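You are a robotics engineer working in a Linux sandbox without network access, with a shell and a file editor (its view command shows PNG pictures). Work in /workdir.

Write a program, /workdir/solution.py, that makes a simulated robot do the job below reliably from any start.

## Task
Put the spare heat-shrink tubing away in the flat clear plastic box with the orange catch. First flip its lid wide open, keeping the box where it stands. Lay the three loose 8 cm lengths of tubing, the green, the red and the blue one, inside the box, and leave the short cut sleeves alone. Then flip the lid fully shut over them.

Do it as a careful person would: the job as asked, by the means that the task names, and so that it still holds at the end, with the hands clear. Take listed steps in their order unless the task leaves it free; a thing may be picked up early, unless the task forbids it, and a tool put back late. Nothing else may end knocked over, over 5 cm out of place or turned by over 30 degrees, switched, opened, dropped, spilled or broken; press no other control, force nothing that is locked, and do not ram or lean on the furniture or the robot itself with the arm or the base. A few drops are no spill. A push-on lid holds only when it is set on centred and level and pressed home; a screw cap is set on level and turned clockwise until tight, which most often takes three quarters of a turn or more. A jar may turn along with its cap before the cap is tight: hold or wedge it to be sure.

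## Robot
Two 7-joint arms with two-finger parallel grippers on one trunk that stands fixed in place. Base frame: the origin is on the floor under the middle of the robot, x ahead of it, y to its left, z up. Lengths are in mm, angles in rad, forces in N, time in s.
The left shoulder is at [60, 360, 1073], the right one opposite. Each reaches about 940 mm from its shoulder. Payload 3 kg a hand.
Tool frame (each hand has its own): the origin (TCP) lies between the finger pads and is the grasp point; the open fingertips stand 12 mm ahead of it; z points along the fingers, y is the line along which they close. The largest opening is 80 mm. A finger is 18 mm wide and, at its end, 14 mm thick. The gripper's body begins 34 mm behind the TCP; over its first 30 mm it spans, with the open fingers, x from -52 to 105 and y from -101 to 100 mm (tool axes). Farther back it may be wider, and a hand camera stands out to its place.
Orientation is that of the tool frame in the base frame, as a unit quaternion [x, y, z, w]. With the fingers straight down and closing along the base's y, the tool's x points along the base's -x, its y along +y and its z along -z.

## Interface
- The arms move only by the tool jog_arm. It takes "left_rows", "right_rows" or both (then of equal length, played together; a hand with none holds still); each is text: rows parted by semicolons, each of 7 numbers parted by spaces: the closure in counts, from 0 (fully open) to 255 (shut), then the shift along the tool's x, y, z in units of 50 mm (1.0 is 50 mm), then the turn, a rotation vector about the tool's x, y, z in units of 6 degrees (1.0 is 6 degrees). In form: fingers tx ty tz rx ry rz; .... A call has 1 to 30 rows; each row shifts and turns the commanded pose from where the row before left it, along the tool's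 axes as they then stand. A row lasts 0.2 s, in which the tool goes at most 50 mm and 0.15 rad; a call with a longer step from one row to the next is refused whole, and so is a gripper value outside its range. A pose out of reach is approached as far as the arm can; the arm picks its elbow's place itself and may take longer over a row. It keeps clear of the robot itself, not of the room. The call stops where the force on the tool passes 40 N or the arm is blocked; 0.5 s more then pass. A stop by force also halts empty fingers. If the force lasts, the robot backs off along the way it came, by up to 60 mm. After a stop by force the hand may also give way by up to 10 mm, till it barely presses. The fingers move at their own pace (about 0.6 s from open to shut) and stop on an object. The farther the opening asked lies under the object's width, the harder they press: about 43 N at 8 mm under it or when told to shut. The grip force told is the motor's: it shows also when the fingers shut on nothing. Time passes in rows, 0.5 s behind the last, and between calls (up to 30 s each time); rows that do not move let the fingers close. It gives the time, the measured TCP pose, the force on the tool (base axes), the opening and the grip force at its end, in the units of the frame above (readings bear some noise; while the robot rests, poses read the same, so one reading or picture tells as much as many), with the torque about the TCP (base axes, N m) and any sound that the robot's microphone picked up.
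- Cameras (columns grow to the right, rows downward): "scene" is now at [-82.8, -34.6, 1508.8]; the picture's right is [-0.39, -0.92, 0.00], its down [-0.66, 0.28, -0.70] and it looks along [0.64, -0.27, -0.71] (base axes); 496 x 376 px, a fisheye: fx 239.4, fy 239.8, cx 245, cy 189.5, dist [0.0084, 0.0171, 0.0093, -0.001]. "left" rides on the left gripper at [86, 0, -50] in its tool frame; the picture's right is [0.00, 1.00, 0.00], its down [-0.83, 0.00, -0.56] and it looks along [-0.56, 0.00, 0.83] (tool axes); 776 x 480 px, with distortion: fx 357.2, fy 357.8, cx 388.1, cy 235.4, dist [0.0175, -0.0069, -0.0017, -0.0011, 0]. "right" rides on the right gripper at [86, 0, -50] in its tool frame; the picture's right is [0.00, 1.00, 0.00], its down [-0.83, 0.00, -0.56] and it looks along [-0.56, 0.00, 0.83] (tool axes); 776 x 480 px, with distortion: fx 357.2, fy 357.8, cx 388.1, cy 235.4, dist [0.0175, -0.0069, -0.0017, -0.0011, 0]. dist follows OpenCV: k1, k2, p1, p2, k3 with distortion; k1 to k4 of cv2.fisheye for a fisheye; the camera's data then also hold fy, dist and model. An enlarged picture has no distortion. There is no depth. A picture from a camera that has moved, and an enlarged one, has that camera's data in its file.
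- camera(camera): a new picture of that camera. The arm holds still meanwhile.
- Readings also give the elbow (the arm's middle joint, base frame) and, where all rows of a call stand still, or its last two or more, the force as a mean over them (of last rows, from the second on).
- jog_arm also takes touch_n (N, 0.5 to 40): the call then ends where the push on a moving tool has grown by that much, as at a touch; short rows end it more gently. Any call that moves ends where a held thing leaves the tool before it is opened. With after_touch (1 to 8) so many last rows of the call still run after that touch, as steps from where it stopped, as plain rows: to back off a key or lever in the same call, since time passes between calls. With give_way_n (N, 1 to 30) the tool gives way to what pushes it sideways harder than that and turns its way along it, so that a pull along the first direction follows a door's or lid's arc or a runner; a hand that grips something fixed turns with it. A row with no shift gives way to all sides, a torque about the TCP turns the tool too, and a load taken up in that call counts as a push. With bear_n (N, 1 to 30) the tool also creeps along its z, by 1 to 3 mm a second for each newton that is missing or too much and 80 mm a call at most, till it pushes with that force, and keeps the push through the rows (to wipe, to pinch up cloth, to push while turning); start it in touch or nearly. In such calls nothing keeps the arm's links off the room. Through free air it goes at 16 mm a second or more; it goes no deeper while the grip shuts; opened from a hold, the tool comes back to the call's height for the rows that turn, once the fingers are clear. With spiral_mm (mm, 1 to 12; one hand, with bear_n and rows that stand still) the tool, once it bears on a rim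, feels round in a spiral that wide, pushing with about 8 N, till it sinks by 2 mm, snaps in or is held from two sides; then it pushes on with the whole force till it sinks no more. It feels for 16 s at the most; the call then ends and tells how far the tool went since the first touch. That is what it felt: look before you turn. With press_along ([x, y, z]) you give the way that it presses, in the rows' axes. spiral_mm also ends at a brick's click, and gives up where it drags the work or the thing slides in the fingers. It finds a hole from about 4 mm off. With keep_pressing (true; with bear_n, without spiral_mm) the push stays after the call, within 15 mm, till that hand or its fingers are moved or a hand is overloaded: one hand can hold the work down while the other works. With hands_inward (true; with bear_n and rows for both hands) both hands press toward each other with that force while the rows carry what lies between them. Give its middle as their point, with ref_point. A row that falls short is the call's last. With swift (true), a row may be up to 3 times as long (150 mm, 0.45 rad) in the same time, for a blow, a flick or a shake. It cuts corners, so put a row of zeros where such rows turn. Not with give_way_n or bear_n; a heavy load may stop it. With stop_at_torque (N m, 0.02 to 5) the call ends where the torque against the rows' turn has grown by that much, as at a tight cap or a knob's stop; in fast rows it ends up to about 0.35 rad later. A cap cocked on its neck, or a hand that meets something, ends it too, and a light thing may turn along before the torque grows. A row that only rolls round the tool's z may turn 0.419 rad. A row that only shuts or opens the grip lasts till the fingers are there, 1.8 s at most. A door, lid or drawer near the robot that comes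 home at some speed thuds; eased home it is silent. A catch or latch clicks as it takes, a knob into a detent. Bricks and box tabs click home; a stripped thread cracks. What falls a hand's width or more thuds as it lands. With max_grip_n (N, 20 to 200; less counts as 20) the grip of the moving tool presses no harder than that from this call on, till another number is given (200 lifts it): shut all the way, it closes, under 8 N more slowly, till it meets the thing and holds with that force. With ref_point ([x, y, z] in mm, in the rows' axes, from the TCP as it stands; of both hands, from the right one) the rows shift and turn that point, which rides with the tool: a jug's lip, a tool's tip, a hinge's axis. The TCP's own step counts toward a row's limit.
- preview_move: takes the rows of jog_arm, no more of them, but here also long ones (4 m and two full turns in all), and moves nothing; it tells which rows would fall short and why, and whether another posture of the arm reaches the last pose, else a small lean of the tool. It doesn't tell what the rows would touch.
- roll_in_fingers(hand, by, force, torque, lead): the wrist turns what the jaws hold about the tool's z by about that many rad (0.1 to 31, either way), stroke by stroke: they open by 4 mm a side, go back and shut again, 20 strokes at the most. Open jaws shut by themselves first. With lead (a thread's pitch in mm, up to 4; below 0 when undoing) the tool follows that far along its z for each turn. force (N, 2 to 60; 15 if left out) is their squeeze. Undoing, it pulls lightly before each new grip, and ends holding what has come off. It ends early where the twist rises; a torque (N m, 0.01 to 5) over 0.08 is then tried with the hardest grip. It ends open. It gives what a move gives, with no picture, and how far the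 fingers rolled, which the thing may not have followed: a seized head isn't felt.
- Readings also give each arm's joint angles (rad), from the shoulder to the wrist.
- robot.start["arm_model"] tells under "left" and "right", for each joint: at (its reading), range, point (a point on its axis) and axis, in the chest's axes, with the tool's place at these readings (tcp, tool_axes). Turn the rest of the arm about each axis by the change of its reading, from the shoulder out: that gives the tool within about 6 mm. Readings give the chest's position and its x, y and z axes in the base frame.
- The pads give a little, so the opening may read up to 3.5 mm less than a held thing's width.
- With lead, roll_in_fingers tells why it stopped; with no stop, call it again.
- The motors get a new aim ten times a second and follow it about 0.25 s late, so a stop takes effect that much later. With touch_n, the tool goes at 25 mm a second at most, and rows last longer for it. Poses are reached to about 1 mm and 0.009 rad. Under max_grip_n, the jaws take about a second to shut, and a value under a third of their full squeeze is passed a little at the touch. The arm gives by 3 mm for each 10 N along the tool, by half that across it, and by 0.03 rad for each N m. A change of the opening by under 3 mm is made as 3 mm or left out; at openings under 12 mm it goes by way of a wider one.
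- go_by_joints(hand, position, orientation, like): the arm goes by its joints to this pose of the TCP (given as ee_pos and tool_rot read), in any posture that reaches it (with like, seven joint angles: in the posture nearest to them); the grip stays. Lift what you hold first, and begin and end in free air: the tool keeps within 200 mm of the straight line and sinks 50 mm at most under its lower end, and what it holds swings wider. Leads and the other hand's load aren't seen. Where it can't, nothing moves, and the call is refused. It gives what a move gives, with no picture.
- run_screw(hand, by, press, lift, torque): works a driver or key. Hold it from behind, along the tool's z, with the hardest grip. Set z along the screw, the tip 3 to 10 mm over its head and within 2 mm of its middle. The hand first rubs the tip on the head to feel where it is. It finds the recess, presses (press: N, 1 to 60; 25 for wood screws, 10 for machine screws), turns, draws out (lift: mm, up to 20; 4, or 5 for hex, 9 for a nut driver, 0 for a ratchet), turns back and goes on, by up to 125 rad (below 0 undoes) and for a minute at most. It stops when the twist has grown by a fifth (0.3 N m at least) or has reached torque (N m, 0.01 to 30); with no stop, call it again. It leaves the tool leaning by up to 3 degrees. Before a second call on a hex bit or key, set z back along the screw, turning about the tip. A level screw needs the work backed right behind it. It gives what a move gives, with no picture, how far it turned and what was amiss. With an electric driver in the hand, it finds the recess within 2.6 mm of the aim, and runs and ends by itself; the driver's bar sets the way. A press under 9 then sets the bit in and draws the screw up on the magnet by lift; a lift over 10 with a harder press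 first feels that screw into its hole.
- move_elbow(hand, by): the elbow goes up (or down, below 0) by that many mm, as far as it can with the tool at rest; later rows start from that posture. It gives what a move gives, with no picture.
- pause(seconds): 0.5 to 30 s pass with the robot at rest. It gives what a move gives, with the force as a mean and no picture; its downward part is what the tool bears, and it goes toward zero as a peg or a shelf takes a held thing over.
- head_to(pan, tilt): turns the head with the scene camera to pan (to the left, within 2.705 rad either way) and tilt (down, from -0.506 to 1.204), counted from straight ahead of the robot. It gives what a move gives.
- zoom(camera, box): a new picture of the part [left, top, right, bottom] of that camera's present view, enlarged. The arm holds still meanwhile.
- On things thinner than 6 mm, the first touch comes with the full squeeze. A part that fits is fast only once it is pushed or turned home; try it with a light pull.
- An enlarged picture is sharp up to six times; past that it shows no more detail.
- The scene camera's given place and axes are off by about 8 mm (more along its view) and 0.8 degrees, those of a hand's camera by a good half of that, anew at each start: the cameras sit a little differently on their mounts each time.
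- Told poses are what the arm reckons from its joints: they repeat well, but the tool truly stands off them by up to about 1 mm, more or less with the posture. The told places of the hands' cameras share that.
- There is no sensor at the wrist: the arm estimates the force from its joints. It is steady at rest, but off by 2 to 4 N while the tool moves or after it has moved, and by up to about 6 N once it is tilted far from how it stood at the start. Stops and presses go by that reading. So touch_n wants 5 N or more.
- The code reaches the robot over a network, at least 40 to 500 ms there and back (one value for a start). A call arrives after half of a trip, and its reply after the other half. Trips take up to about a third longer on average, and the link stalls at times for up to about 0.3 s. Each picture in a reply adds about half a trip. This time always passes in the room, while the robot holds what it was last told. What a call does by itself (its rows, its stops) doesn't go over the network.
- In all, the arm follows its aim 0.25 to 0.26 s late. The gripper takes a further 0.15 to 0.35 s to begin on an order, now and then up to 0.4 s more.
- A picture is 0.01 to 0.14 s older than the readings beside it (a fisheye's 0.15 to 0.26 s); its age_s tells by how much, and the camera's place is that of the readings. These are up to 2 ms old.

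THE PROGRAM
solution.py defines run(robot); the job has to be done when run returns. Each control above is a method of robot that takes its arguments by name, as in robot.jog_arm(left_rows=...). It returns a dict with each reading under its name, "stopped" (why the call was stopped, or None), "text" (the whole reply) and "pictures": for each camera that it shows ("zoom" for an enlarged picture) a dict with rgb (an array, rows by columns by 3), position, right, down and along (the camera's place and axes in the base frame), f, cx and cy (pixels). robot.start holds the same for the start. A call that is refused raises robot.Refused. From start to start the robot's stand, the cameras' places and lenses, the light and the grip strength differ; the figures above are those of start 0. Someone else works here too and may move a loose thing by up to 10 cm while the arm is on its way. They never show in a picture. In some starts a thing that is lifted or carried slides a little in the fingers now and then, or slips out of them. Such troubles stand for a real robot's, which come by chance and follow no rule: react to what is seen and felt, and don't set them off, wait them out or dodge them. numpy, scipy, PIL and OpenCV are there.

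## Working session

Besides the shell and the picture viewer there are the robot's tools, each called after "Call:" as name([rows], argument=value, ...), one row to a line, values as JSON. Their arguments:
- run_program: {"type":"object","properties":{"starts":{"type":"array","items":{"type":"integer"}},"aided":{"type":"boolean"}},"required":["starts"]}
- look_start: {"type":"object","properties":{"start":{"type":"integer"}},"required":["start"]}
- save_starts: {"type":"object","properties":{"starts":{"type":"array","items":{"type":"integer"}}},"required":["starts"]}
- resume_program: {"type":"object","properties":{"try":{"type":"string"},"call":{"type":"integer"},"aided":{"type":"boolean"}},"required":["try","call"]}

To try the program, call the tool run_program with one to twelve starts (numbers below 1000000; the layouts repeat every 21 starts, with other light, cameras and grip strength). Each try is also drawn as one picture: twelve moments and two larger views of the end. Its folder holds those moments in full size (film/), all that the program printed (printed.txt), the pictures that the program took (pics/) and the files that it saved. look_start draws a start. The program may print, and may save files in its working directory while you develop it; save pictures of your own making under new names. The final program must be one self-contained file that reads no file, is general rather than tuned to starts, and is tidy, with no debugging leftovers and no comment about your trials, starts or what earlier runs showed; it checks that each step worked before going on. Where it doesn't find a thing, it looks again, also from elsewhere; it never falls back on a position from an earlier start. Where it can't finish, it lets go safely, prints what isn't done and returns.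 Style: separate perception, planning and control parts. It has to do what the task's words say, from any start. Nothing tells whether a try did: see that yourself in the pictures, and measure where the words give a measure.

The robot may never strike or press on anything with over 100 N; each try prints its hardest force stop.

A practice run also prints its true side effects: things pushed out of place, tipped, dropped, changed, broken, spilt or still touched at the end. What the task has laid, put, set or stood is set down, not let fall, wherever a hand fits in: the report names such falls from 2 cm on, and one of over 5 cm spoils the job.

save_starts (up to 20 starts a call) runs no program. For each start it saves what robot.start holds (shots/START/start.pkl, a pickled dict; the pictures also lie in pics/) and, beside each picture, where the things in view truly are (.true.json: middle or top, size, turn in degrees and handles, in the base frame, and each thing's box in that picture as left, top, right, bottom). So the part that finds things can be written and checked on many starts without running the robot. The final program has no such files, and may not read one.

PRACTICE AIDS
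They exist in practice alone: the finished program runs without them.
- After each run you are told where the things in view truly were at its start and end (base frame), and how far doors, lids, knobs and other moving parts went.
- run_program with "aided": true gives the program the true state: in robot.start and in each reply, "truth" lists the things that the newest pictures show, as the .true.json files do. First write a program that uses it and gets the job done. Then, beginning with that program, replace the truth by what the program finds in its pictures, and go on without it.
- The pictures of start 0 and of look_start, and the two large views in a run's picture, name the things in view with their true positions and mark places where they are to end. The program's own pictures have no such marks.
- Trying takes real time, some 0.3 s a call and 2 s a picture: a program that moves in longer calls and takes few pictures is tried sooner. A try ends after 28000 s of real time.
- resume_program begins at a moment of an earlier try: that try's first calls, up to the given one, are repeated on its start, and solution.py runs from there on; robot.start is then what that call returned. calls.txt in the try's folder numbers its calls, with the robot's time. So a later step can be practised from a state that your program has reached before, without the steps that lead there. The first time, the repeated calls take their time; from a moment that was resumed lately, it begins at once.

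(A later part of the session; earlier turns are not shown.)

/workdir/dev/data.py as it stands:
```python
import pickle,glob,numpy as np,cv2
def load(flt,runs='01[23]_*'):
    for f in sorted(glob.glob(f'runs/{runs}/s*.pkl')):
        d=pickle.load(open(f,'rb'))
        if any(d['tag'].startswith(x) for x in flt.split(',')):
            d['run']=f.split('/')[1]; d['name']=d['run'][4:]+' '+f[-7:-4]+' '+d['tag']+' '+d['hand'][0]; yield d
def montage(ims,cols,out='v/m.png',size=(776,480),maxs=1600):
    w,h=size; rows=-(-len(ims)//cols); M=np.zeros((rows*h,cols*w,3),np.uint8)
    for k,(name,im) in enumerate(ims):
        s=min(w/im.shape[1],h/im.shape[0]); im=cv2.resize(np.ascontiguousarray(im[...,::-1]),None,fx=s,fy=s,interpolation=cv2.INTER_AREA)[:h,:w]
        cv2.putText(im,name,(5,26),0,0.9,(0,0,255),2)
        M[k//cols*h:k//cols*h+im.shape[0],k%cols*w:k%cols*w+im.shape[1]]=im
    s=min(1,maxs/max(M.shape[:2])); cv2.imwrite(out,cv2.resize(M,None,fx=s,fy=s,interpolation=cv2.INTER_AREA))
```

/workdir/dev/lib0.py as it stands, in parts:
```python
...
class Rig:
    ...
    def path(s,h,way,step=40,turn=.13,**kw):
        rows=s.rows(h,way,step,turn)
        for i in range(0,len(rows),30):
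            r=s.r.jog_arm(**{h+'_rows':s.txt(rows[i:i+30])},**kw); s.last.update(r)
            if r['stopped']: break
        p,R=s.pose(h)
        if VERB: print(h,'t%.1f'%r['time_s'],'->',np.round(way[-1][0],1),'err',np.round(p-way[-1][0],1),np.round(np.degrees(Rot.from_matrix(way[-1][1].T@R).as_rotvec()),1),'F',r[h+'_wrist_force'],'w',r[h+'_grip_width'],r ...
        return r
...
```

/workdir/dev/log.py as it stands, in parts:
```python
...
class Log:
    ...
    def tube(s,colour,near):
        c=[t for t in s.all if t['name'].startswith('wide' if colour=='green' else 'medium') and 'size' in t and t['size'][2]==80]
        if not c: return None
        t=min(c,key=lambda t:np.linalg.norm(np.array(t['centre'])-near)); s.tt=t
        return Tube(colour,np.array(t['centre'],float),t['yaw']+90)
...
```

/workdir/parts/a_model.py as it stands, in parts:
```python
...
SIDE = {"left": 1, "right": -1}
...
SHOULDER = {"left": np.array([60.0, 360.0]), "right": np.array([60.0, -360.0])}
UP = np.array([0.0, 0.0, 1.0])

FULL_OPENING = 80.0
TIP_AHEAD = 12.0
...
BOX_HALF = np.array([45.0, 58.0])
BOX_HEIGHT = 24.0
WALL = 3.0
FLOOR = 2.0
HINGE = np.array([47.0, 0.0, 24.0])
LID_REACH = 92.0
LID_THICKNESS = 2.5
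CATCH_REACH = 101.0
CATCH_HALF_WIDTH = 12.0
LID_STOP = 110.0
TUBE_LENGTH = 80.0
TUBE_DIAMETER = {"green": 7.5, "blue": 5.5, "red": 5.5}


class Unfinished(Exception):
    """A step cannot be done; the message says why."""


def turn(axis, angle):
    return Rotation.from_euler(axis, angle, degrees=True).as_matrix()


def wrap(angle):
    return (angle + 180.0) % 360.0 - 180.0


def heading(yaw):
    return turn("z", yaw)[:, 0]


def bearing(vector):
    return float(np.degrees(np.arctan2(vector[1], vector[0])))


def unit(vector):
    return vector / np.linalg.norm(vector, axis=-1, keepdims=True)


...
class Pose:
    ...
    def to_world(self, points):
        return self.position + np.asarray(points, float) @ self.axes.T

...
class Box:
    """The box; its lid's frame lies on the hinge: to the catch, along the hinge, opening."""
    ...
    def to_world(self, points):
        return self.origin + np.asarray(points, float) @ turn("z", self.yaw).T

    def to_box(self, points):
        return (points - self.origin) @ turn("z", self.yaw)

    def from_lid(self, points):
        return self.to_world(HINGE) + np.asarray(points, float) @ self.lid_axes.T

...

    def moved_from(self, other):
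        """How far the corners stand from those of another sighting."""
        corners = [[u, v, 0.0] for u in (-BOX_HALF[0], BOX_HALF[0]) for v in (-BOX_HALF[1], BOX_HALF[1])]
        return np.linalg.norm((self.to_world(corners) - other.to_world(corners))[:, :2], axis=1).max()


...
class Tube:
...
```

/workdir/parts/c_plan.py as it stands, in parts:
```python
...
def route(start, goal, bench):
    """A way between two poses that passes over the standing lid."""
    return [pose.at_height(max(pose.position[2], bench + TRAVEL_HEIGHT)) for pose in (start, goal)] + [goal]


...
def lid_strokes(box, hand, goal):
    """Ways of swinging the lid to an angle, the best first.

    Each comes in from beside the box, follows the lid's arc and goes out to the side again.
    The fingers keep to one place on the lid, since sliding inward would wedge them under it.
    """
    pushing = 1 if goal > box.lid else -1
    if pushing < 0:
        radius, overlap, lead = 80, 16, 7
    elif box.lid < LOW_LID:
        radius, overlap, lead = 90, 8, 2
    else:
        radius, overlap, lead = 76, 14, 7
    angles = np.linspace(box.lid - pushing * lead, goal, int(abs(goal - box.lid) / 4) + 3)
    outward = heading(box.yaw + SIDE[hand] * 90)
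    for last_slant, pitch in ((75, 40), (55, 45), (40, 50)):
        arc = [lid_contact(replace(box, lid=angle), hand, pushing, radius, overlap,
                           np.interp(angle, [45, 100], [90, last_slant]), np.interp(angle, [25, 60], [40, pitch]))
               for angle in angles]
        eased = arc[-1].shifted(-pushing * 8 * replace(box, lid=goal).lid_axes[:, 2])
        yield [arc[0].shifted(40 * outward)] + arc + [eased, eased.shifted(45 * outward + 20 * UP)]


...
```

View /workdir/v/m.png

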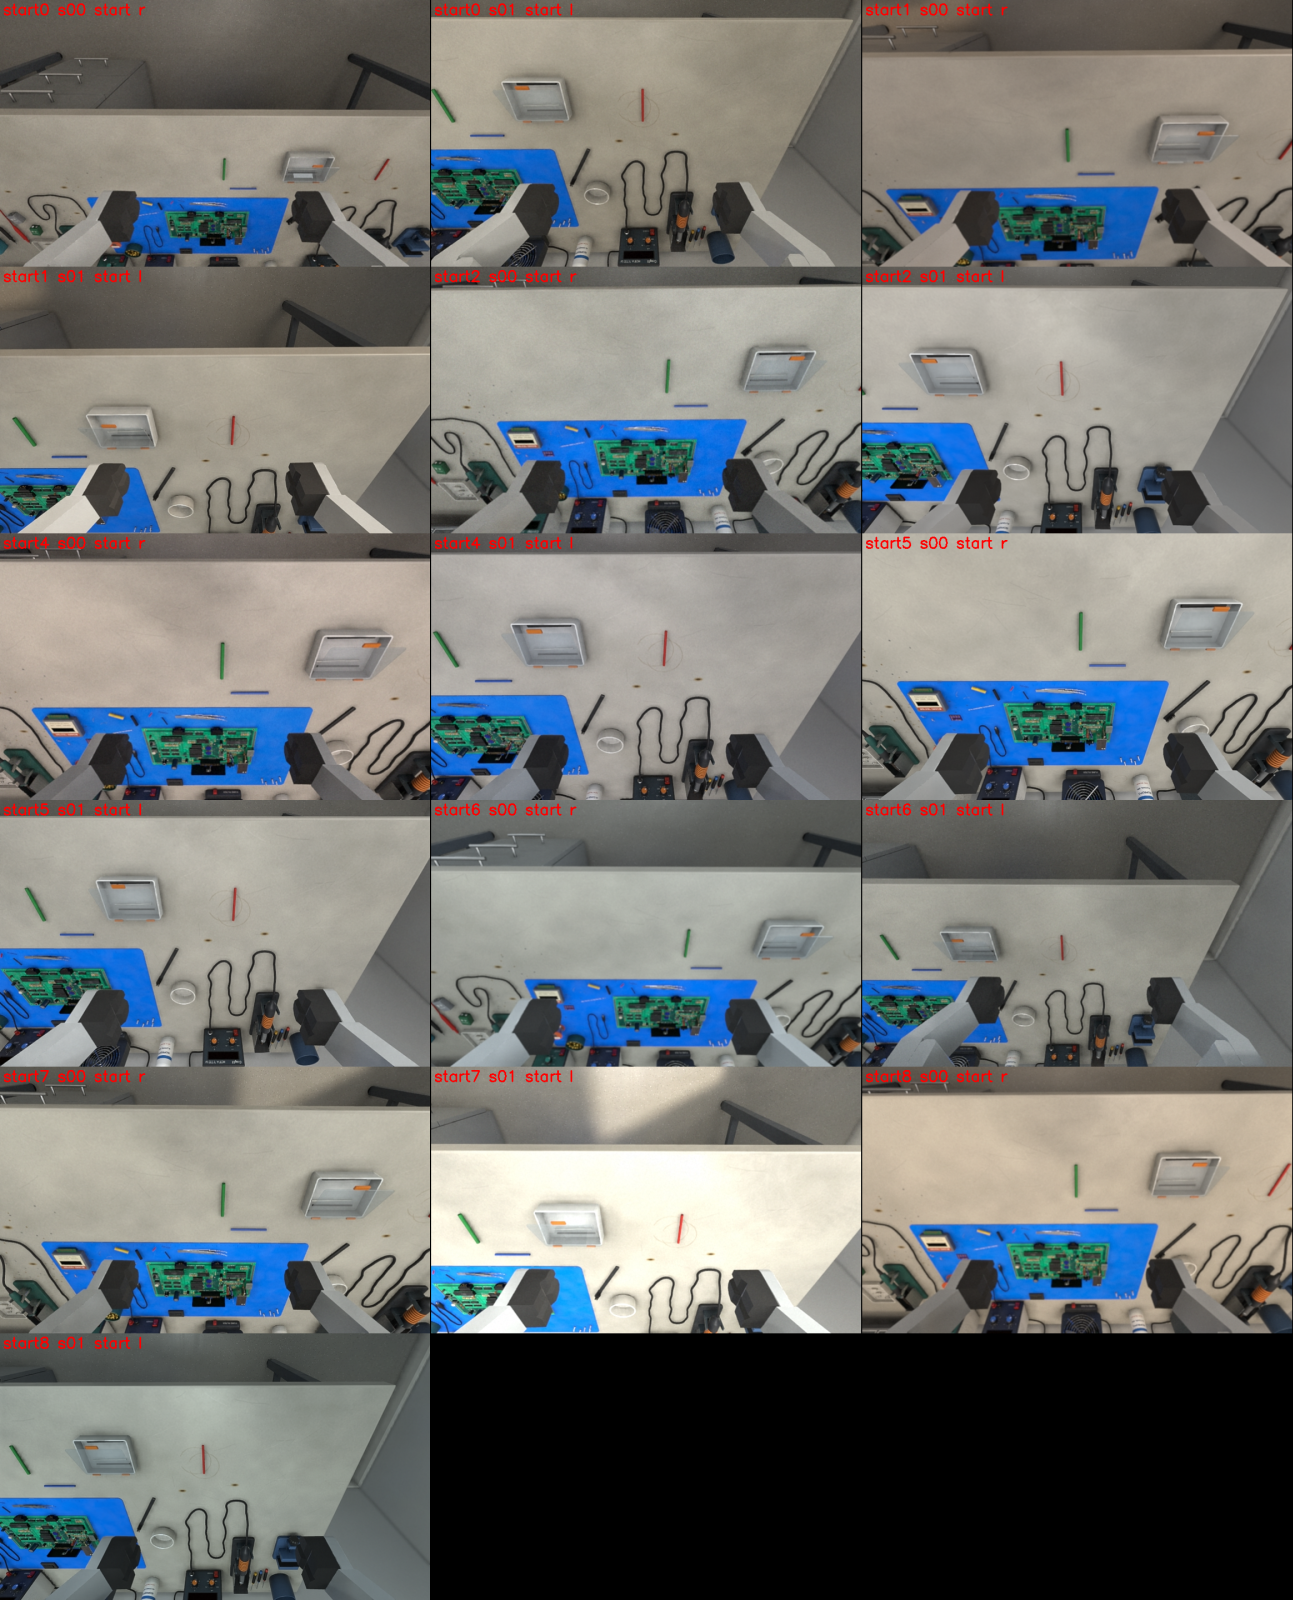

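```bash
cd /workdir && cat > parts/b_percept.py <<'E'
# ======================================================================================
# Perception
# ======================================================================================

HUES = {"orange": (25, 15), "red": (-2, 14), "green": (135, 40), "blue": (226, 22)}

# The box is known by its orange parts: two hinge lugs and the catch.
LUGS = np.array([[46.0, -35.0, 24.5], [46.0, 35.0, 24.5]])
LUG_SIZE = np.array([4.0, 18.0, 4.0])
CATCH = np.array([96.5, 0.0, 0.7])
CATCH_SIZE = np.array([9.0, 24.0, 3.5])
CUBE = np.array(list(itertools.product((-0.5, 0.5), repeat=3)))
COMPASS = np.array([heading(angle)[:2] for angle in (0, 45, 90, 135)]).T

# A camera's mount error: its shift and its turn, in its own axes.
MOUNT_SPREAD = np.array([3.0, 3.0, 7.0, 0.4, 0.4, 0.4])


@dataclass(frozen=True)
class Camera:
    origin: np.ndarray
    axes: np.ndarray
    focal: float
    centre: np.ndarray

    @classmethod
    def of(cls, picture):
        axes = np.column_stack([picture["right"], picture["down"], picture["along"]])
        return cls(np.array(picture["position"], float), axes, picture["f"], np.array([picture["cx"], picture["cy"]]))

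    def corrected(self, mount):
        return replace(self, origin=self.origin + self.axes @ mount[:3],
                       axes=self.axes @ Rotation.from_rotvec(mount[3:], degrees=True).as_matrix())

    def project(self, points):
        local = (points - self.origin) @ self.axes
        return self.centre + self.focal * local[..., :2] / np.maximum(local[..., 2:], 1.0)

    def slopes(self, pixels):
        """Where the pixels' rays get to for each mm that they sink."""
        rays = np.column_stack([(pixels - self.centre) / self.focal, np.ones(len(pixels))]) @ self.axes.T
        return rays / np.maximum(-rays[:, 2:], 1e-3)

    def on_level(self, pixels, z):
        return self.origin + (self.origin[2] - z) * self.slopes(pixels)

    def mm_per_pixel(self, points):
        return np.linalg.norm(points - self.origin, axis=-1, keepdims=True) / self.focal


class Picture:
    """An undistorted picture, white-balanced on its greyish parts."""

    def __init__(self, data, mount):
        self.told_camera = Camera.of(data)
        self.camera = self.told_camera.corrected(mount)
        rgb = cv2.GaussianBlur(np.asarray(data["rgb"], np.float32), (0, 0), 0.7) + 1.0
        sample = rgb[::4, ::4].reshape(-1, 3)
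        grey = sample[(sample.min(axis=1) > 0.7 * sample.max(axis=1)) & (sample.min(axis=1) > 50)]
        rgb /= np.median(grey, axis=0) if len(grey) else 128.0
        self.hue, self.saturation, self.value = cv2.split(cv2.cvtColor(rgb, cv2.COLOR_RGB2HSV))

    def patches(self, colour, least_saturation):
        """The pixels of each patch of that colour, the largest first."""
        hue, tolerance = HUES[colour]
        mask = (np.abs(wrap(self.hue - hue)) < tolerance) & (self.saturation > least_saturation) & (self.value > 0.07)
        count, labels, stats, _ = cv2.connectedComponentsWithStats(mask.astype(np.uint8))
        found = []
        for label in sorted(range(1, count), key=lambda label: -stats[label, cv2.CC_STAT_AREA])[:30]:
            left, top, width, height, area = stats[label]
            if area >= 8:
                found.append(np.argwhere(labels[top:top + height, left:left + width] == label)[:, ::-1] + [left, top])
        return found


def box_marks(box):
    """The middles of the lugs and of the catch."""
    return np.vstack([box.to_world(LUGS), box.from_lid(CATCH)])


def box_outline(box):
    """Points that enclose the box and its catch."""
    return np.vstack([box.to_world(CUBE * [110, 120, 30] + 15 * UP), box.from_lid(CATCH + CUBE * CATCH_SIZE)])


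def shape_misfit(camera, box, patches):
    """By how many mm the patches differ in their extents from the lugs and the catch."""
    corners = [box.to_world(lug + CUBE * LUG_SIZE) for lug in LUGS] + [box.from_lid(CATCH + CUBE * CATCH_SIZE)]
    gaps = [np.ptp(camera.project(part) @ COMPASS, axis=0) - np.ptp(patch @ COMPASS, axis=0)
            for part, patch in zip(corners, patches)]
    return np.abs(gaps * camera.mm_per_pixel(box_marks(box))).max()


def find_box(picture, bench=None):
    """Looks for three orange patches that lie as the lugs and the catch do.

    Returns a rough box and the pixels of its marks, or None.
    """
    camera, patches = picture.camera, picture.patches("orange", 0.22)
    if len(patches) < 3:
        return None
    spots = np.array([patch.mean(axis=0) for patch in patches])
    slopes, angles = camera.slopes(spots), np.arange(-2.0, LID_STOP + 4)
    arc = np.array([Box(np.zeros(3), 0.0, angle).from_lid(CATCH) for angle in angles])
    best, least = None, 12.0
    for right, left in itertools.permutations(range(len(patches)), 2):
        span = slopes[left] - slopes[right]
        height, yaw = (LUGS[1, 1] - LUGS[0, 1]) / np.linalg.norm(span), wrap(bearing(span) - 90)
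        box = Box(camera.origin + height * slopes[right] - turn("z", yaw) @ LUGS[0], yaw, 0.0)
        if not 100 < height < 600 or abs(yaw) > 90 or (bench is not None and abs(box.bench - bench) > 20):
            continue
        sweep = box.to_world(arc)
        gaps = np.linalg.norm(camera.project(sweep)[:, None] - spots, axis=2) * camera.mm_per_pixel(sweep)
        gaps[:, [right, left]] = np.inf
        step, catch = np.unravel_index(gaps.argmin(), gaps.shape)
        if gaps.min() < least:
            box = replace(box, lid=angles[step])
            misfit = gaps.min() + shape_misfit(camera, box, [patches[index] for index in (right, left, catch)])
            if misfit < least:
                best, least = (box, spots[[right, left, catch]]), misfit
    return best


def mark_errors(camera, box, spots):
    marks = box_marks(box)
    return ((camera.project(marks) - spots) * camera.mm_per_pixel(marks)).ravel()


def refine_box(camera, box, spots, bench):
    """The box on a known bench that best explains its marks, and the largest error left."""
    def make(values):
        return Box(np.array([values[0], values[1], bench]), values[2], values[3])
    fit = least_squares(lambda values: mark_errors(camera, make(values), spots), [*box.origin[:2], box.yaw, box.lid])
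    return make(fit.x), np.abs(fit.fun).max()


def calibrate(sightings, box):
    """Fits the box and both cameras' mount errors to sightings (hand, told camera, spots) from several sides.

    Returns the box, the mounts and the largest error left.
    """
    def make(values):
        return Box(values[:3], values[3], values[4]), dict(zip(SIDE, values[5:].reshape(2, 6)))

    def errors(values):
        box, mounts = make(values)
        seen = [mark_errors(camera.corrected(mounts[hand]), box, spots) for hand, camera, spots in sightings]
        return np.concatenate(seen + [0.5 * mount / MOUNT_SPREAD for mount in mounts.values()])
    fit = least_squares(errors, np.r_[box.origin, box.yaw, box.lid, np.zeros(12)])
    return *make(fit.x), np.abs(fit.fun[:-12]).max()


E
cat parts/a_model.py parts/b_percept.py parts/c_plan.py > dev/lib.py
cat > dev/t2.py <<'E'
import sys; sys.path.insert(0,'dev')
from data import *; from lib import *
import time,collections
np.set_printoptions(precision=2,suppress=True,linewidth=200)
def tbox(d):
    b=d['box']['box']; return Box(np.array(b['centre'])-[0,0,12.],wrap(b['yaw']+90),d['box']['lid']['now'])
R=collections.defaultdict(list)
for d in load('start,cal'):
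    if 'box' not in d['box']: continue
    p=Picture(d['pic'],np.zeros(6)); t=time.time(); r=find_box(p); b=tbox(d)
    if r is None: print(d['name'],'none'); continue
    if d['tag']=='cal': R[d['run']].append((d['hand'],p.told_camera,r[1],b))
    print(d['name'],r[0].origin-b.origin,round(r[0].yaw,1),r[0].lid,round(time.time()-t,2)) if d['tag']=='start' or abs(r[0].lid-b.lid)>6 else 0
pickle.dump(dict(R),open('dev/cal.pkl','wb'))
for run,S in R.items():
    b=S[0][3]; box,m,e=calibrate([s[:3] for s in S],b)
    print(run,len(S),box.origin-b.origin,round(box.yaw,2),round(box.lid,1),m['left'],m['right'],round(e,2))
E
python dev/t2.py
```

```text
start3 s00 start r [-3.3  -4.14  4.16] 0.3 18.0 0.03
start3 s01 start l [ 5.84 -0.54 -2.28] -0.8 18.0 0.03
start0 s00 start r [ 8.39  3.27 -5.33] 0.1 18.0 0.03
start0 s01 start l [-5.75 -7.96  1.71] 0.6 17.0 0.03
start1 s00 start r [-12.4   -6.16   7.48] 1.4 19.0 0.03
start1 s01 start l [ 1.62 -3.06 -0.06] 0.3 18.0 0.03
start2 s00 start r [-3.18 -1.17 -3.86] 0.8 19.0 0.03
start2 s01 start l [0.24 2.65 6.1 ] -0.1 18.0 0.03
start4 s00 start r [ 2.11 -4.59 -0.06] 0.2 19.0 0.03
start4 s01 start l [ 3.14 -0.95  6.96] 0.1 18.0 0.03
start5 s00 start r [-6.   -0.99  7.87] 0.1 17.0 0.03
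start5 s01 start l [-4.03 -4.2   3.41] -0.2 17.0 0.03
start7 s00 start r [ 7.08 -1.45 -6.42] -0.5 18.0 0.02
start7 s01 start l [-5.23 -1.58 10.79] -0.6 18.0 0.02
start8 s00 start r [ 3.21 -2.7  -5.65] -0.1 18.0 0.01
start8 s01 start l [7.49 2.74 5.45] 0.1 18.0 0.01
012_start3 6 [ 1.58 -0.57  1.56] 0.07 17.8 [-1.45 -0.29 -4.16  0.34  0.04 -0.25] [-1.35  2.12  2.99 -0.03  0.49 -0.17] 0.24
013_start0 6 [0.34 0.67 1.69] -0.02 18.1 [ 4.81  6.42 -0.66  0.08  0.55  0.18] [-1.16  2.63 -2.27  0.33  0.11 -0.15] 0.49
013_start1 6 [ 0.68 -0.25  0.87] 0.11 17.8 [ 3.3  -1.    1.1  -0.18  0.03  0.29] [-0.97  4.35  4.44  0.07 -0.01  0.27] 0.29
013_start2 6 [ 1.36 -0.38 -0.64] 0.1 17.6 [-3.36 -3.62  4.47  0.1   0.2  -0.2 ] [ 2.25  0.03  1.75 -0.4  -0.1   0.21] 0.31
013_start4 6 [ 0.08 -0.18  4.17] 0.08 17.9 [-1.14  0.53 -0.76  0.56  0.27  0.16] [ 2.11 -2.17 -4.71 -0.38  0.2  -0.02] 0.36
013_start5 6 [-0.18 -0.14  1.61] -0.14 17.9 [1.42 4.63 5.51 0.3  0.18 0.17] [ 0.25  2.77 11.03  0.22  0.08  0.07] 0.29
013_start7 6 [ 1.35 -1.21  1.09] -0.08 17.9 [ 0.16  0.05  9.12  0.22  0.13 -0.11] [ 1.14 -1.88 -6.44 -0.44  0.05 -0.27] 0.3
013_start8 6 [ 1.62 -0.38 -1.03] 0.15 17.8 [-2.21 -3.58  1.4   0.59 -0.03  0.04] [ 3.63 -1.73 -3.94 -0.35 -0.01  0.02] 0.4
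```

```bash
cd /workdir && cat > dev/t3.py <<'E'
import sys; sys.path.insert(0,'dev')
from data import *; import lib; from lib import *
np.set_printoptions(precision=2,suppress=True,linewidth=200)
R=pickle.load(open('dev/cal.pkl','rb')); runs=list(R)
lib.HINGE[:]=[46,0,24]
def res(v):
    lib.LUGS[:]=[[v[0],-v[1],v[2]],[v[0],v[1],v[2]]]; lib.CATCH[:]=[v[3],0,v[4]]
    M=v[5:].reshape(-1,2,6); out=[]
    for k,r in enumerate(runs):
        for h,c,s,b in R[r]: out.append(mark_errors(c.corrected(M[k,int(h=='right')]),b,s))
    return np.concatenate(out+[(0.4*M/MOUNT_SPREAD).ravel()])
f=least_squares(res,np.r_[46,35,24.5,96.5,.7,np.zeros(12*len(runs))]); res(f.x)
print(f.x[:5]); M=f.x[5:].reshape(-1,6); print(M.std(0),np.abs(M).max(0)); e=f.fun[:36*len(runs)].reshape(-1,6,6); print(e.mean(0)); print(e.std(0))
pickle.dump({r:dict(zip(SIDE,M[2*k:2*k+2])) for k,r in enumerate(runs)},open('dev/mounts.pkl','wb'))
for run,S in R.items():
    b=S[0][3]; box,m,e=calibrate([s[:3] for s in S],b)
    print(run,len(S),box.origin-b.origin,round(box.yaw,2),round(box.lid-b.lid,1),round(e,2))
E
python dev/t3.py
```

```text
[46.87 34.98 25.76 95.11  1.21]
[2.05 3.14 4.97 0.42 0.28 0.22] [ 3.65  6.8  12.11  0.82  0.79  0.38]
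[[ 0.08  0.14  0.01  0.03  0.01  0.04]
 [-0.01  0.08 -0.01 -0.06 -0.12 -0.05]
 [ 0.06  0.05  0.08 -0.11 -0.1  -0.11]
 [ 0.11 -0.17  0.05 -0.17  0.02  0.01]
 [-0.03  0.18 -0.    0.09 -0.12  0.13]
 [-0.02 -0.02  0.07 -0.05 -0.04  0.01]]
[[0.34 0.24 0.25 0.27 0.08 0.07]
 [0.13 0.14 0.33 0.23 0.26 0.24]
 [0.14 0.1  0.07 0.05 0.11 0.15]
 [0.34 0.47 0.32 0.45 0.11 0.19]
 [0.44 0.52 0.22 0.26 0.31 0.45]
 [0.19 0.09 0.16 0.21 0.24 0.08]]
012_start3 6 [ 0.71 -0.57  0.23] 0.07 -0.0 0.25
013_start0 6 [-0.53  0.67  0.33] -0.02 0.2 0.48
013_start1 6 [-0.19 -0.25 -0.46] 0.11 0.0 0.28
013_start2 6 [ 0.49 -0.39 -1.94] 0.1 -0.2 0.31
013_start4 6 [-0.79 -0.18  2.84] 0.08 0.0 0.36
013_start5 6 [-1.05 -0.14  0.27] -0.14 0.0 0.3
013_start7 6 [ 0.48 -1.21 -0.24] -0.09 0.0 0.3
013_start8 6 [ 0.75 -0.38 -2.35] 0.15 -0.0 0.4
```

```bash
cd /workdir && sed -i 's/HINGE = np.array(\[47.0/HINGE = np.array([46.0/; s/LID_REACH = 92.0/LID_REACH = 91.0/; s/CATCH_REACH = 101.0/CATCH_REACH = 100.0/' parts/a_model.py && sed -i 's/radius, overlap, lead = 90, 8, 2/radius, overlap, lead = 89, 8, 2/' parts/c_plan.py && sed -i 's/^LUGS = .*/LUGS = np.array([[46.9, -35.0, 25.8], [46.9, 35.0, 25.8]])/; s/^CATCH = .*/CATCH = np.array([95.1, 0.0, 1.2])/; s/^MOUNT_SPREAD = .*/MOUNT_SPREAD = np.array([3.0, 3.0, 6.0, 0.35, 0.35, 0.35])/' parts/b_percept.py && cat parts/a_model.py parts/b_percept.py parts/c_plan.py > dev/lib.py
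cat > dev/t4.py <<'E'
import sys; sys.path.insert(0,'dev')
from data import *; from lib import *
import collections
np.set_printoptions(precision=2,suppress=True,linewidth=200)
M=pickle.load(open('dev/mounts.pkl','rb')); R=pickle.load(open('dev/cal.pkl','rb'))
OFF=dict(green=(20,-220,3.5),red=(20,220,2.6),blue=(100,-160,2.6))
S=collections.defaultdict(list)
for d in load('start,find,hover'):
    if d['run'] not in M: continue
    p=Picture(d['pic'],M[d['run']][d['hand']]); o=R[d['run']][0][3].origin
    for col in OFF:
        if d['tag']!='start' and col not in d['tag']: continue
        t=Tube(col,o+OFF[col],90 if col=='blue' else 0)
        uv=np.round(p.camera.project(t.centre+np.outer(np.linspace(-30,30,20),heading(t.yaw)))).astype(int)
        if uv.min()<0 or (uv>=p.hue.shape[::-1]).any(): continue
        S[col,d['tag'][:4]].append([np.median(x[uv[:,1],uv[:,0]]) for x in (wrap(p.hue-HUES[col][0])+HUES[col][0],p.saturation,p.value)])
    m=(np.abs(p.hue-215)<25)&(p.saturation>.6)
    if m.sum()>5000: S['mat',d['tag'][:4]].append([np.median(x[m]) for x in (p.hue,p.saturation,p.value)])
for k in sorted(S): a=np.array(S[k]); print(k,len(a),a.min(0),np.median(a,0),a.max(0))
E
python dev/t4.py; python - <<'E'
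import sys; sys.path.insert(0,'dev')
from data import *
montage([(d['name'],d['pic']['rgb']) for d in load('inbox blue,hover blue','013*')],3)
E
```

```text
('blue', 'find') 8 [224.67   0.53   0.83] [225.37   0.63   0.98] [226.85   0.64   1.13]
('blue', 'hove') 8 [224.03   0.6    0.85] [224.86   0.68   1.05] [225.94   0.74   1.16]
('blue', 'star') 16 [224.27   0.32   0.73] [225.7    0.56   1.03] [228.66   0.64   1.4 ]
('green', 'find') 8 [134.63   0.61   0.73] [136.2    0.62   0.78] [137.14   0.63   0.82]
('green', 'hove') 8 [135.12   0.62   0.63] [136.27   0.62   0.67] [136.91   0.64   0.7 ]
('green', 'star') 14 [132.88   0.41   0.59] [135.38   0.57   0.78] [137.02   0.62   1.01]
('mat', 'find') 24 [211.83   0.79   1.3 ] [215.14   0.9    1.45] [217.61   0.92   1.56]
('mat', 'hove') 24 [212.07   0.83   1.26] [215.76   0.87   1.56] [218.23   0.93   1.74]
('mat', 'star') 16 [207.6    0.86   1.21] [214.92   0.91   1.43] [216.48   0.92   1.96]
('red', 'find') 8 [0.71 0.68 1.02] [1.01 0.71 1.05] [1.77 0.73 1.1 ]
('red', 'hove') 8 [0.43 0.72 0.78] [0.69 0.73 0.85] [1.44 0.75 1.  ]
('red', 'star') 11 [0.62 0.38 0.61] [1.68 0.65 1.  ] [4.65 0.69 1.24]
```

View /workdir/v/m.png

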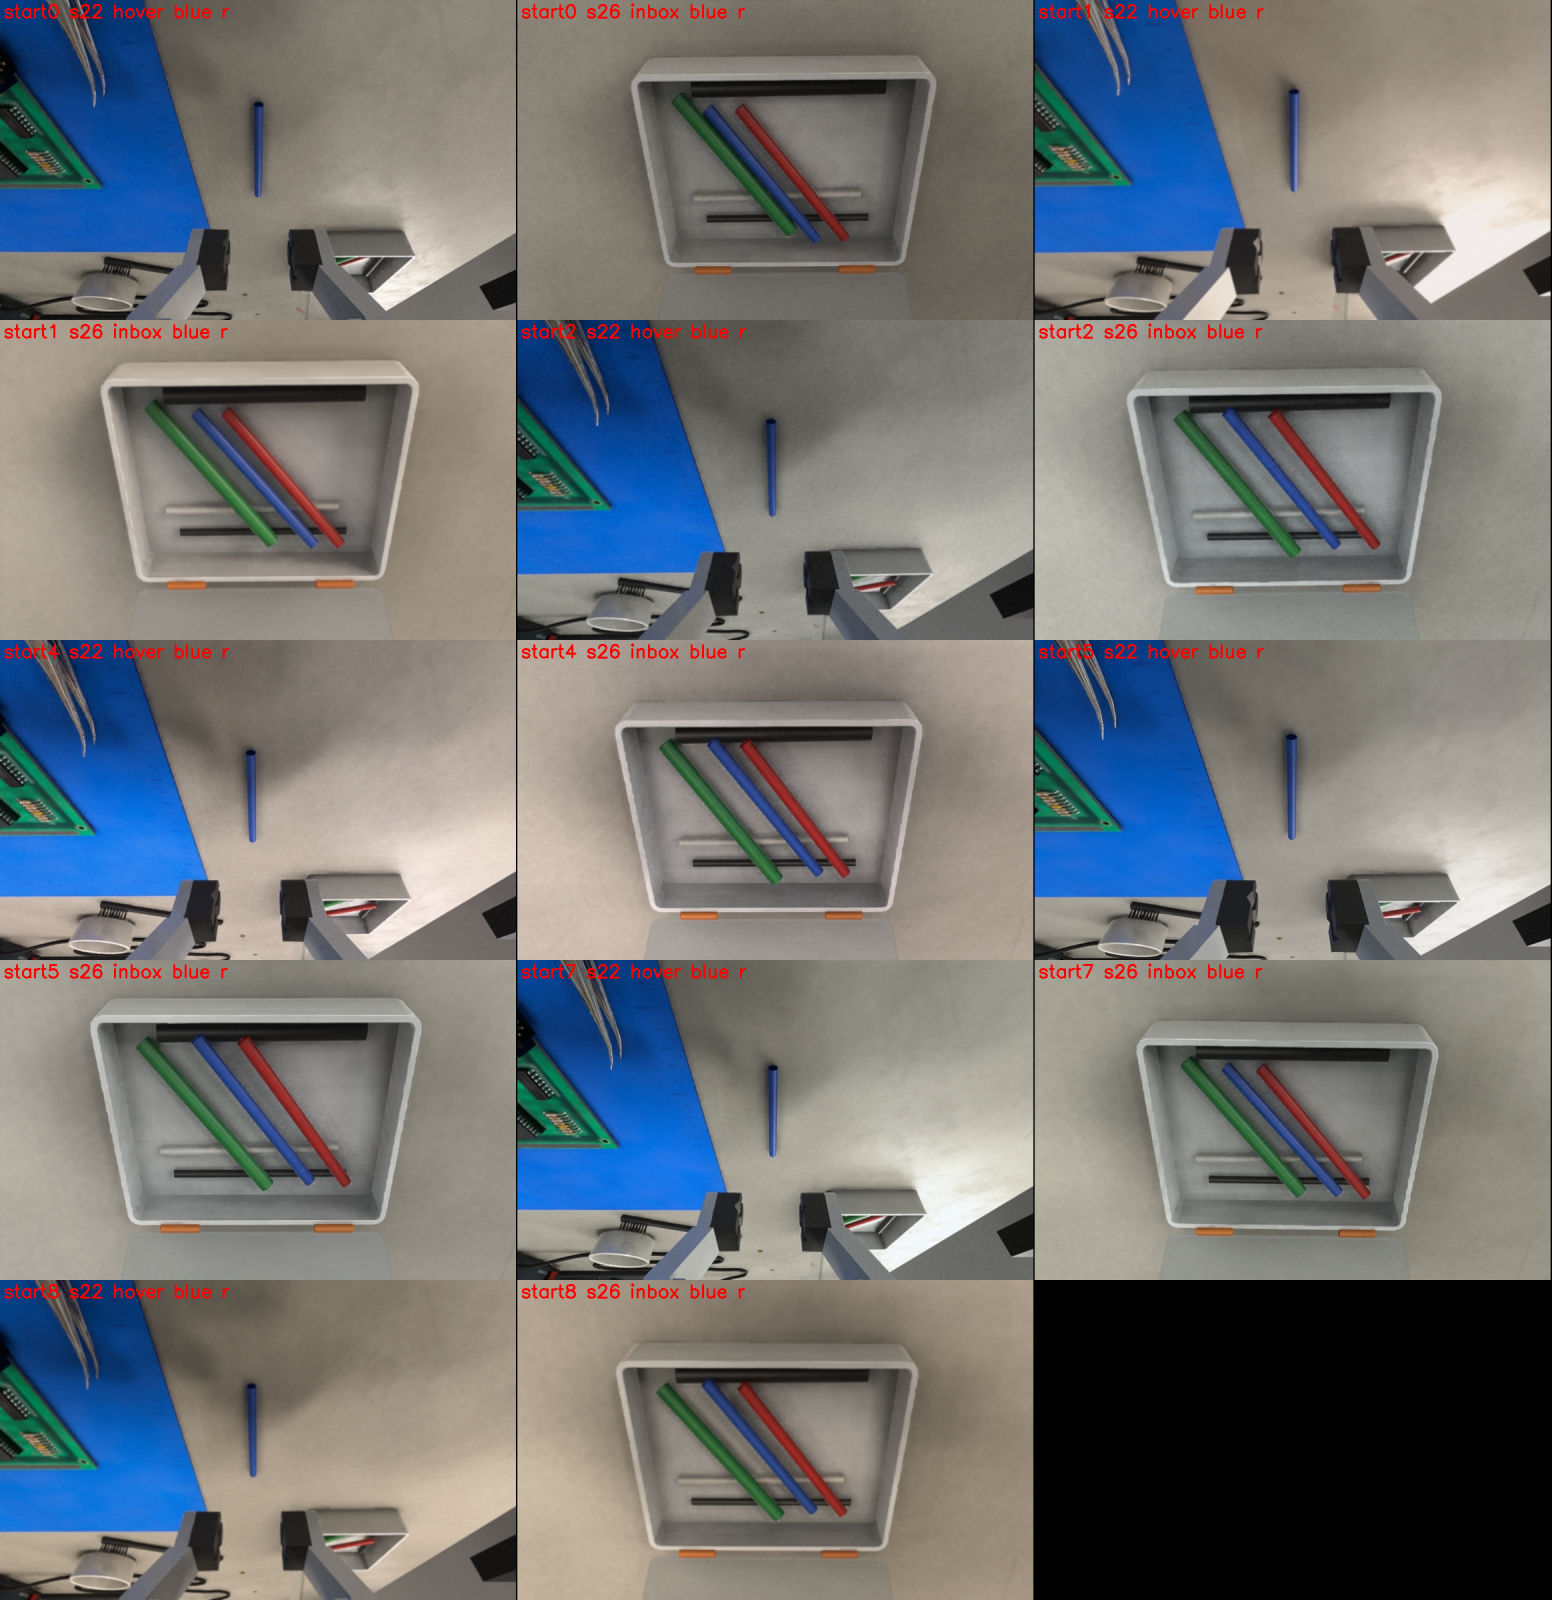

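```bash
cd /workdir && cp -r parts parts_old && python - <<'E'
s=open('parts/a_model.py').read()
s=s.replace('''class Unfinished(Exception):
    """A step cannot be done; the message says why."""''','''class Setback(Exception):
    """A step did not work; the message says what was seen or felt."""''')
a=s.index('    def moved_from(')
s=s[:a]+'''    def overhang(self, points):
        """How far each point lies outside the walls, seen from above; below 0 within them."""
        return (np.abs(self.to_box(points)[:, :2]) - BOX_HALF).max(axis=1)

    def holds(self, tube):
        return self.overhang(tube.ends).max() < -WALL and tube.ends[:, 2].max() < self.bench + BOX_HEIGHT - 3

    def moved_from(self, other):
        """How far the corners stand from those of another sighting."""
        corners = CUBE * [*2 * BOX_HALF, 0]
        return np.linalg.norm((self.to_world(corners) - other.to_world(corners))[:, :2], axis=1).max()


@dataclass(frozen=True)
class Tube:
    colour: str
    ends: np.ndarray

    @property
    def centre(self):
        return self.ends.mean(axis=0)

    @property
    def radius(self):
        return TUBE_RADIUS[self.colour]

    def moved_from(self, other):
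        return min(np.linalg.norm(self.ends - ends, axis=1).max() for ends in (other.ends, other.ends[::-1]))


'''
s=s.replace('TUBE_DIAMETER = {"green": 7.5, "blue": 5.5, "red": 5.5}','TUBE_RADIUS = {"green": 3.6, "red": 2.7, "blue": 2.7}')
s=s.replace('UP = np.array([0.0, 0.0, 1.0])\n','UP = np.array([0.0, 0.0, 1.0])\nCUBE = np.array(list(itertools.product((-0.5, 0.5), repeat=3)))\n')
s=s.replace('FLOOR = 2.0\n','')
open('parts/a_model.py','w').write(s)

s=open('parts/b_percept.py').read()
s=s.replace('''HUES = {"orange": (25, 15), "red": (-2, 14), "green": (135, 40), "blue": (226, 22)}''','''# Each colour's hue, a wide tolerance, and a narrow one that parts it from a like background.
HUES = {"orange": (25, 15, 10), "red": (0, 13, 8), "green": (136, 30, 10), "blue": (226, 20, 5.5)}''')
s=s.replace('CUBE = np.array(list(itertools.product((-0.5, 0.5), repeat=3)))\n','')
s=s.replace('''    def patches(self, colour, least_saturation):
        """The pixels of each patch of that colour, the largest first."""
        hue, tolerance = HUES[colour]
        mask = (np.abs(wrap(self.hue - hue)) < tolerance) & (self.saturation > least_saturation) & (self.value > 0.07)
''','''    def patches(self, colour, least_saturation, narrow=False):
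        """The pixels of each patch of that colour, the largest first."""
        hue, tolerance = HUES[colour][0], HUES[colour][2 if narrow else 1]
        mask = (np.abs(wrap(self.hue - hue)) < tolerance) & (self.saturation > least_saturation) & (self.value > 0.07)
''')
a=s.index('def calibrate(')
s=s[:a]+'''def calibrate(sightings, box, bench_is_known=False):
    """Fits the box and both cameras' mount errors to sightings (hand, told camera, spots) from several sides.

    Returns the box, the mounts and the largest error left.
    """
    def make(values):
        bench = box.bench if bench_is_known else values[2]
        return Box(np.array([values[0], values[1], bench]), values[3], values[4]), dict(zip(SIDE, values[5:].reshape(2, 6)))

    def errors(values):
        guess, mounts = make(values)
        seen = [mark_errors(camera.corrected(mounts[hand]), guess, spots) for hand, camera, spots in sightings]
        return np.concatenate(seen + [0.5 * mount / MOUNT_SPREAD for mount in mounts.values()])
    fit = least_squares(errors, np.r_[box.origin, box.yaw, box.lid, np.zeros(12)])
    return *make(fit.x), np.abs(fit.fun[:-12]).max()


def streak_ends(camera, patch, radius, level):
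    """The ends of a tube's axis on that level, if the patch is straight and as thick as the tube."""
    points = camera.on_level(patch, level)
    middle = points.mean(axis=0)
    along, across = np.linalg.eigh(np.cov((points - middle).T))[1].T[:0:-1]
    reach = (points - middle) @ along
    ends = middle + np.outer([reach.min(), reach.max()], along)
    lean = (ends - camera.origin) / (camera.origin[2] - level)
    blur = camera.mm_per_pixel(ends).mean()
    width = np.sqrt(12) * np.std((points - middle) @ across) / np.hypot(1, lean.mean(axis=0) @ across)
    if not radius < width < 3 * radius + 3 * blur:
        return None
    return ends + np.outer([1, -1] * (radius * np.abs(lean @ along) + blur / 2), along)


def span(ends):
    return np.linalg.norm(ends[1] - ends[0])


def triangulate(first, second):
    """The ends of a tube from two sightings (camera's place, points behind the ends), or None."""
    for order in (1, -1):
        ends = []
        for target_a, target_b in zip(first[1], second[1][::order]):
            rays = np.column_stack([unit(target_a - first[0]), unit(second[0] - target_b)])
            lengths = np.linalg.lstsq(rays, second[0] - first[0], rcond=None)[0]
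            on_a, on_b = first[0] + lengths[0] * rays[:, 0], second[0] - lengths[1] * rays[:, 1]
            if np.linalg.norm(np.cross(*rays.T)) > 0.25 and np.linalg.norm(on_a - on_b) < 4:
                ends.append((on_a + on_b) / 2)
        if len(ends) == 2 and abs(span(ends) - TUBE_LENGTH) < 6:
            return np.array(ends)
    return None


class TubeFinder:
    """Finds one tube: in one picture where it lies on the bench, in two where it may rest on the box."""

    def __init__(self, colour):
        self.colour = colour
        self.by_the_box = []

    def streaks(self, picture, bench):
        radius = TUBE_RADIUS[self.colour]
        for narrow in (False, True):
            for patch in picture.patches(self.colour, 0.27, narrow):
                ends = streak_ends(picture.camera, patch, radius, bench + radius) if len(patch) > 40 else None
                if ends is not None and 0.6 < span(ends) / TUBE_LENGTH < 1.8:
                    yield patch, ends

    def find(self, picture, box):
        camera, found = picture.camera, []
        for patch, ends in self.streaks(picture, box.bench):
            if box.overhang(camera.on_level(patch, box.bench + BOX_HEIGHT)).min() < 0:
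                sighting = (camera.origin, ends)
                found += [triangulate(earlier, sighting) for earlier in reversed(self.by_the_box)]
                self.by_the_box.append(sighting)
            elif abs(span(ends) - TUBE_LENGTH) < 7:
                found.append(ends)
        tubes = [Tube(self.colour, ends) for ends in found if ends is not None]
        tubes = [tube for tube in tubes if np.linalg.norm(tube.centre - box.origin) < 450]
        return min(tubes, key=lambda tube: np.linalg.norm(tube.centre - box.origin) // 30, default=None)


def lies_inside(picture, box, colour):
    """Whether a tube's worth of that colour shows through the box's opening and none of it on the rim."""
    camera, rim = picture.camera, box.bench + BOX_HEIGHT
    pixel_area = camera.mm_per_pixel(box.origin).item() ** 2
    parts = [camera.on_level(patch, rim) for patch in picture.patches(colour, 0.35) if len(patch) * pixel_area > 30]
    parts = [points for points in parts if box.overhang(points).min() < -WALL]
    if not parts:
        return False
    points = np.vstack(parts)
    return box.overhang(points).max() < -1.0 and np.ptp(points[:, :2] @ COMPASS, axis=0).max() > 0.65 * TUBE_LENGTH


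def slide_in_hand(picture, tube):
    """How far a held tube has slid along itself, judged by the end that is nearer the camera; None if unseen."""
    camera = picture.camera
    near, far = sorted(tube.ends, key=lambda end: np.linalg.norm(end - camera.origin))
    slides = np.arange(-25.0, 25.0)
    axis = near + np.outer(slides, unit(far - near))
    underside = camera.project(axis - tube.radius * UP)
    for patch in picture.patches(tube.colour, 0.35):
        tip = patch[patch[:, 1] <= patch[:, 1].min() + 1].mean(axis=0)
        gaps = np.linalg.norm(underside - tip, axis=1) * camera.mm_per_pixel(axis)[:, 0]
        if gaps.min() < 5 and len(patch) > 200:
            return slides[gaps.argmin()] * unit(far - near)
    return None


'''
open('parts/b_percept.py','w').write(s)
E
cat parts/a_model.py parts/b_percept.py > dev/lib.py
cat > dev/t5.py <<'E'
import sys; sys.path.insert(0,'dev')
from data import *; from lib import *
import collections,time
np.set_printoptions(precision=1,suppress=True,linewidth=200)
M=pickle.load(open('dev/mounts.pkl','rb')); R=pickle.load(open('dev/cal.pkl','rb'))
OFF=dict(green=(20,-220,3.5),red=(20,220,2.6),blue=(100,-160,2.6))
def tbox(d):
    b=d['box']['box']; return Box(np.array(b['centre'])-[0,0,12.],wrap(b['yaw']+90),d['box']['lid']['now'])
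S=collections.defaultdict(list)
for d in load('start,find,hover,inbox,held,lid,shut,watch'):
    if d['run'] not in M or 'box' not in d['box']: continue
    p=Picture(d['pic'],M[d['run']][d['hand']]); o=R[d['run']][0][3].origin; b=tbox(d); tag=d['tag'].split()
    if tag[0] in('start','find','hover'):
      for col in OFF:
        t=TubeFinder(col).find(p,b)
        if t is None:
            if col in tag: print('MISS',d['name'])
            continue
        e=t.centre-o-OFF[col]
        if np.linalg.norm(e)>10: print('WRONG',d['name'],col,t.ends-o)
        else: S[tag[0],col].append([*e[:2],span(t.ends),(bearing(t.ends[1]-t.ends[0])+45)%90-45])
    elif tag[0]=='inbox':
        r=[lies_inside(p,b,c) for c in OFF]
        if sum(r)!=list(OFF).index(tag[1])+1: print(d['name'],r)
    elif tag[0]=='held':
        c=d['pos']+d['axes']@[-12,0,14]; h=d['axes'][:,0]*[1,1,0]; t=Tube(tag[1],c+np.outer([40,-40],unit(h)))
        s=slide_in_hand(p,t)
        if s is None: print('MISS',d['name'])
        else: S['held',tag[1]].append([-s@unit(h)])
    else:
        r=find_box(p,800)
        if r is None: print('MISS',d['name']); continue
        f,e=refine_box(p.camera,*r,800); S[tag[0],'open' if b.lid>60 else 'low'].append([*(f.origin-b.origin)[:2],f.yaw-b.yaw,f.lid-b.lid,e])
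for k in sorted(S): a=np.array(S[k]); print(k,len(a),a.min(0),np.mean(a,0),a.max(0))
E
python dev/t5.py
```

```text
MISS start3 s09 lid r
WRONG start3 s22 find blue r green [[ 219.9 -211.7    3.6]
 [ 222.7 -133.2    3.6]]
MISS start0 s08 lid r
MISS start1 s08 lid r
MISS start2 s08 lid r
WRONG start2 s22 hover blue r green [[ 217.8 -209.8    3.6]
 [ 224.  -135.9    3.6]]
WRONG start2 s22 hover blue r blue [[ 58.3  28.    2.7]
 [ 49.8 102.8   2.7]]
MISS start4 s08 lid r
MISS start5 s08 lid r
WRONG start5 s22 hover blue r blue [[ 50.9  67.6   2.7]
 [ 38.8 149.7   2.7]]
MISS start5 s25 watch blue l
MISS start8 s08 lid r
('find', 'blue') 16 [-0.6 -1.5 77.3 -0.8] [ 0.9 -0.4 78.2  0.1] [ 2.1  1.  79.2  0.6]
('find', 'green') 8 [-0.7 -1.  75.3 -0.3] [ 0.5 -0.3 76.2  0. ] [ 1.2  0.4 77.3  0.3]
('find', 'red') 8 [-0.8 -0.7 76.6 -0.4] [ 0.3 -0.1 77.5 -0.1] [ 1.   0.6 78.2  0.3]
('held', 'blue') 16 [-1.] [0.8] [2.]
('held', 'green') 16 [0.] [2.1] [4.]
('held', 'red') 16 [0.] [1.1] [3.]
('hover', 'blue') 14 [-0.5 -1.8 77.8 -0.3] [ 0.6 -0.1 78.8 -0. ] [ 2.7  2.2 80.1  0.2]
('hover', 'green') 8 [-1.1 -0.3 77.  -0.3] [ 0.   0.  77.9  0. ] [ 0.8  0.2 78.7  0.2]
('hover', 'red') 8 [ 0.1 -0.5 78.2 -0.4] [ 0.7 -0.1 79.  -0.1] [ 1.   0.1 79.7  0.2]
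('lid', 'low') 9 [-0.4 -1.  -0.5 -0.4  0.1] [ 0.1 -0.  -0.1 -0.1  0.2] [0.5 1.1 0.1 0.  0.5]
('lid', 'open') 1 [-0.4 -1.  -0.1  0.   2. ] [-0.4 -1.  -0.1  0.   2. ] [-0.4 -1.  -0.1  0.   2. ]
('shut', 'low') 8 [-0.6 -2.2 -0.4 -0.2  0.1] [-0.1 -0.5  0.  -0.   0.2] [0.5 0.7 0.7 0.1 0.5]
('start', 'blue') 15 [-3.  -2.4 74.8 -0.5] [-0.1 -0.  76.3  0.1] [ 2.2  3.5 78.1  0.5]
('start', 'green') 13 [-2.8 -2.  73.  -0.5] [-0.   0.4 75.1 -0. ] [ 2.   4.7 76.1  0.4]
('start', 'red') 11 [-4.4 -3.2 73.4 -0.4] [-0.3  0.2 76.2  0. ] [ 1.6  3.5 77.4  0.7]
('watch', 'open') 23 [-0.5 -0.7 -0.6 -0.4  1.2] [ 0.2  0.2  0.1 -0.1  1.7] [0.8 1.1 0.9 0.3 2.4]
```

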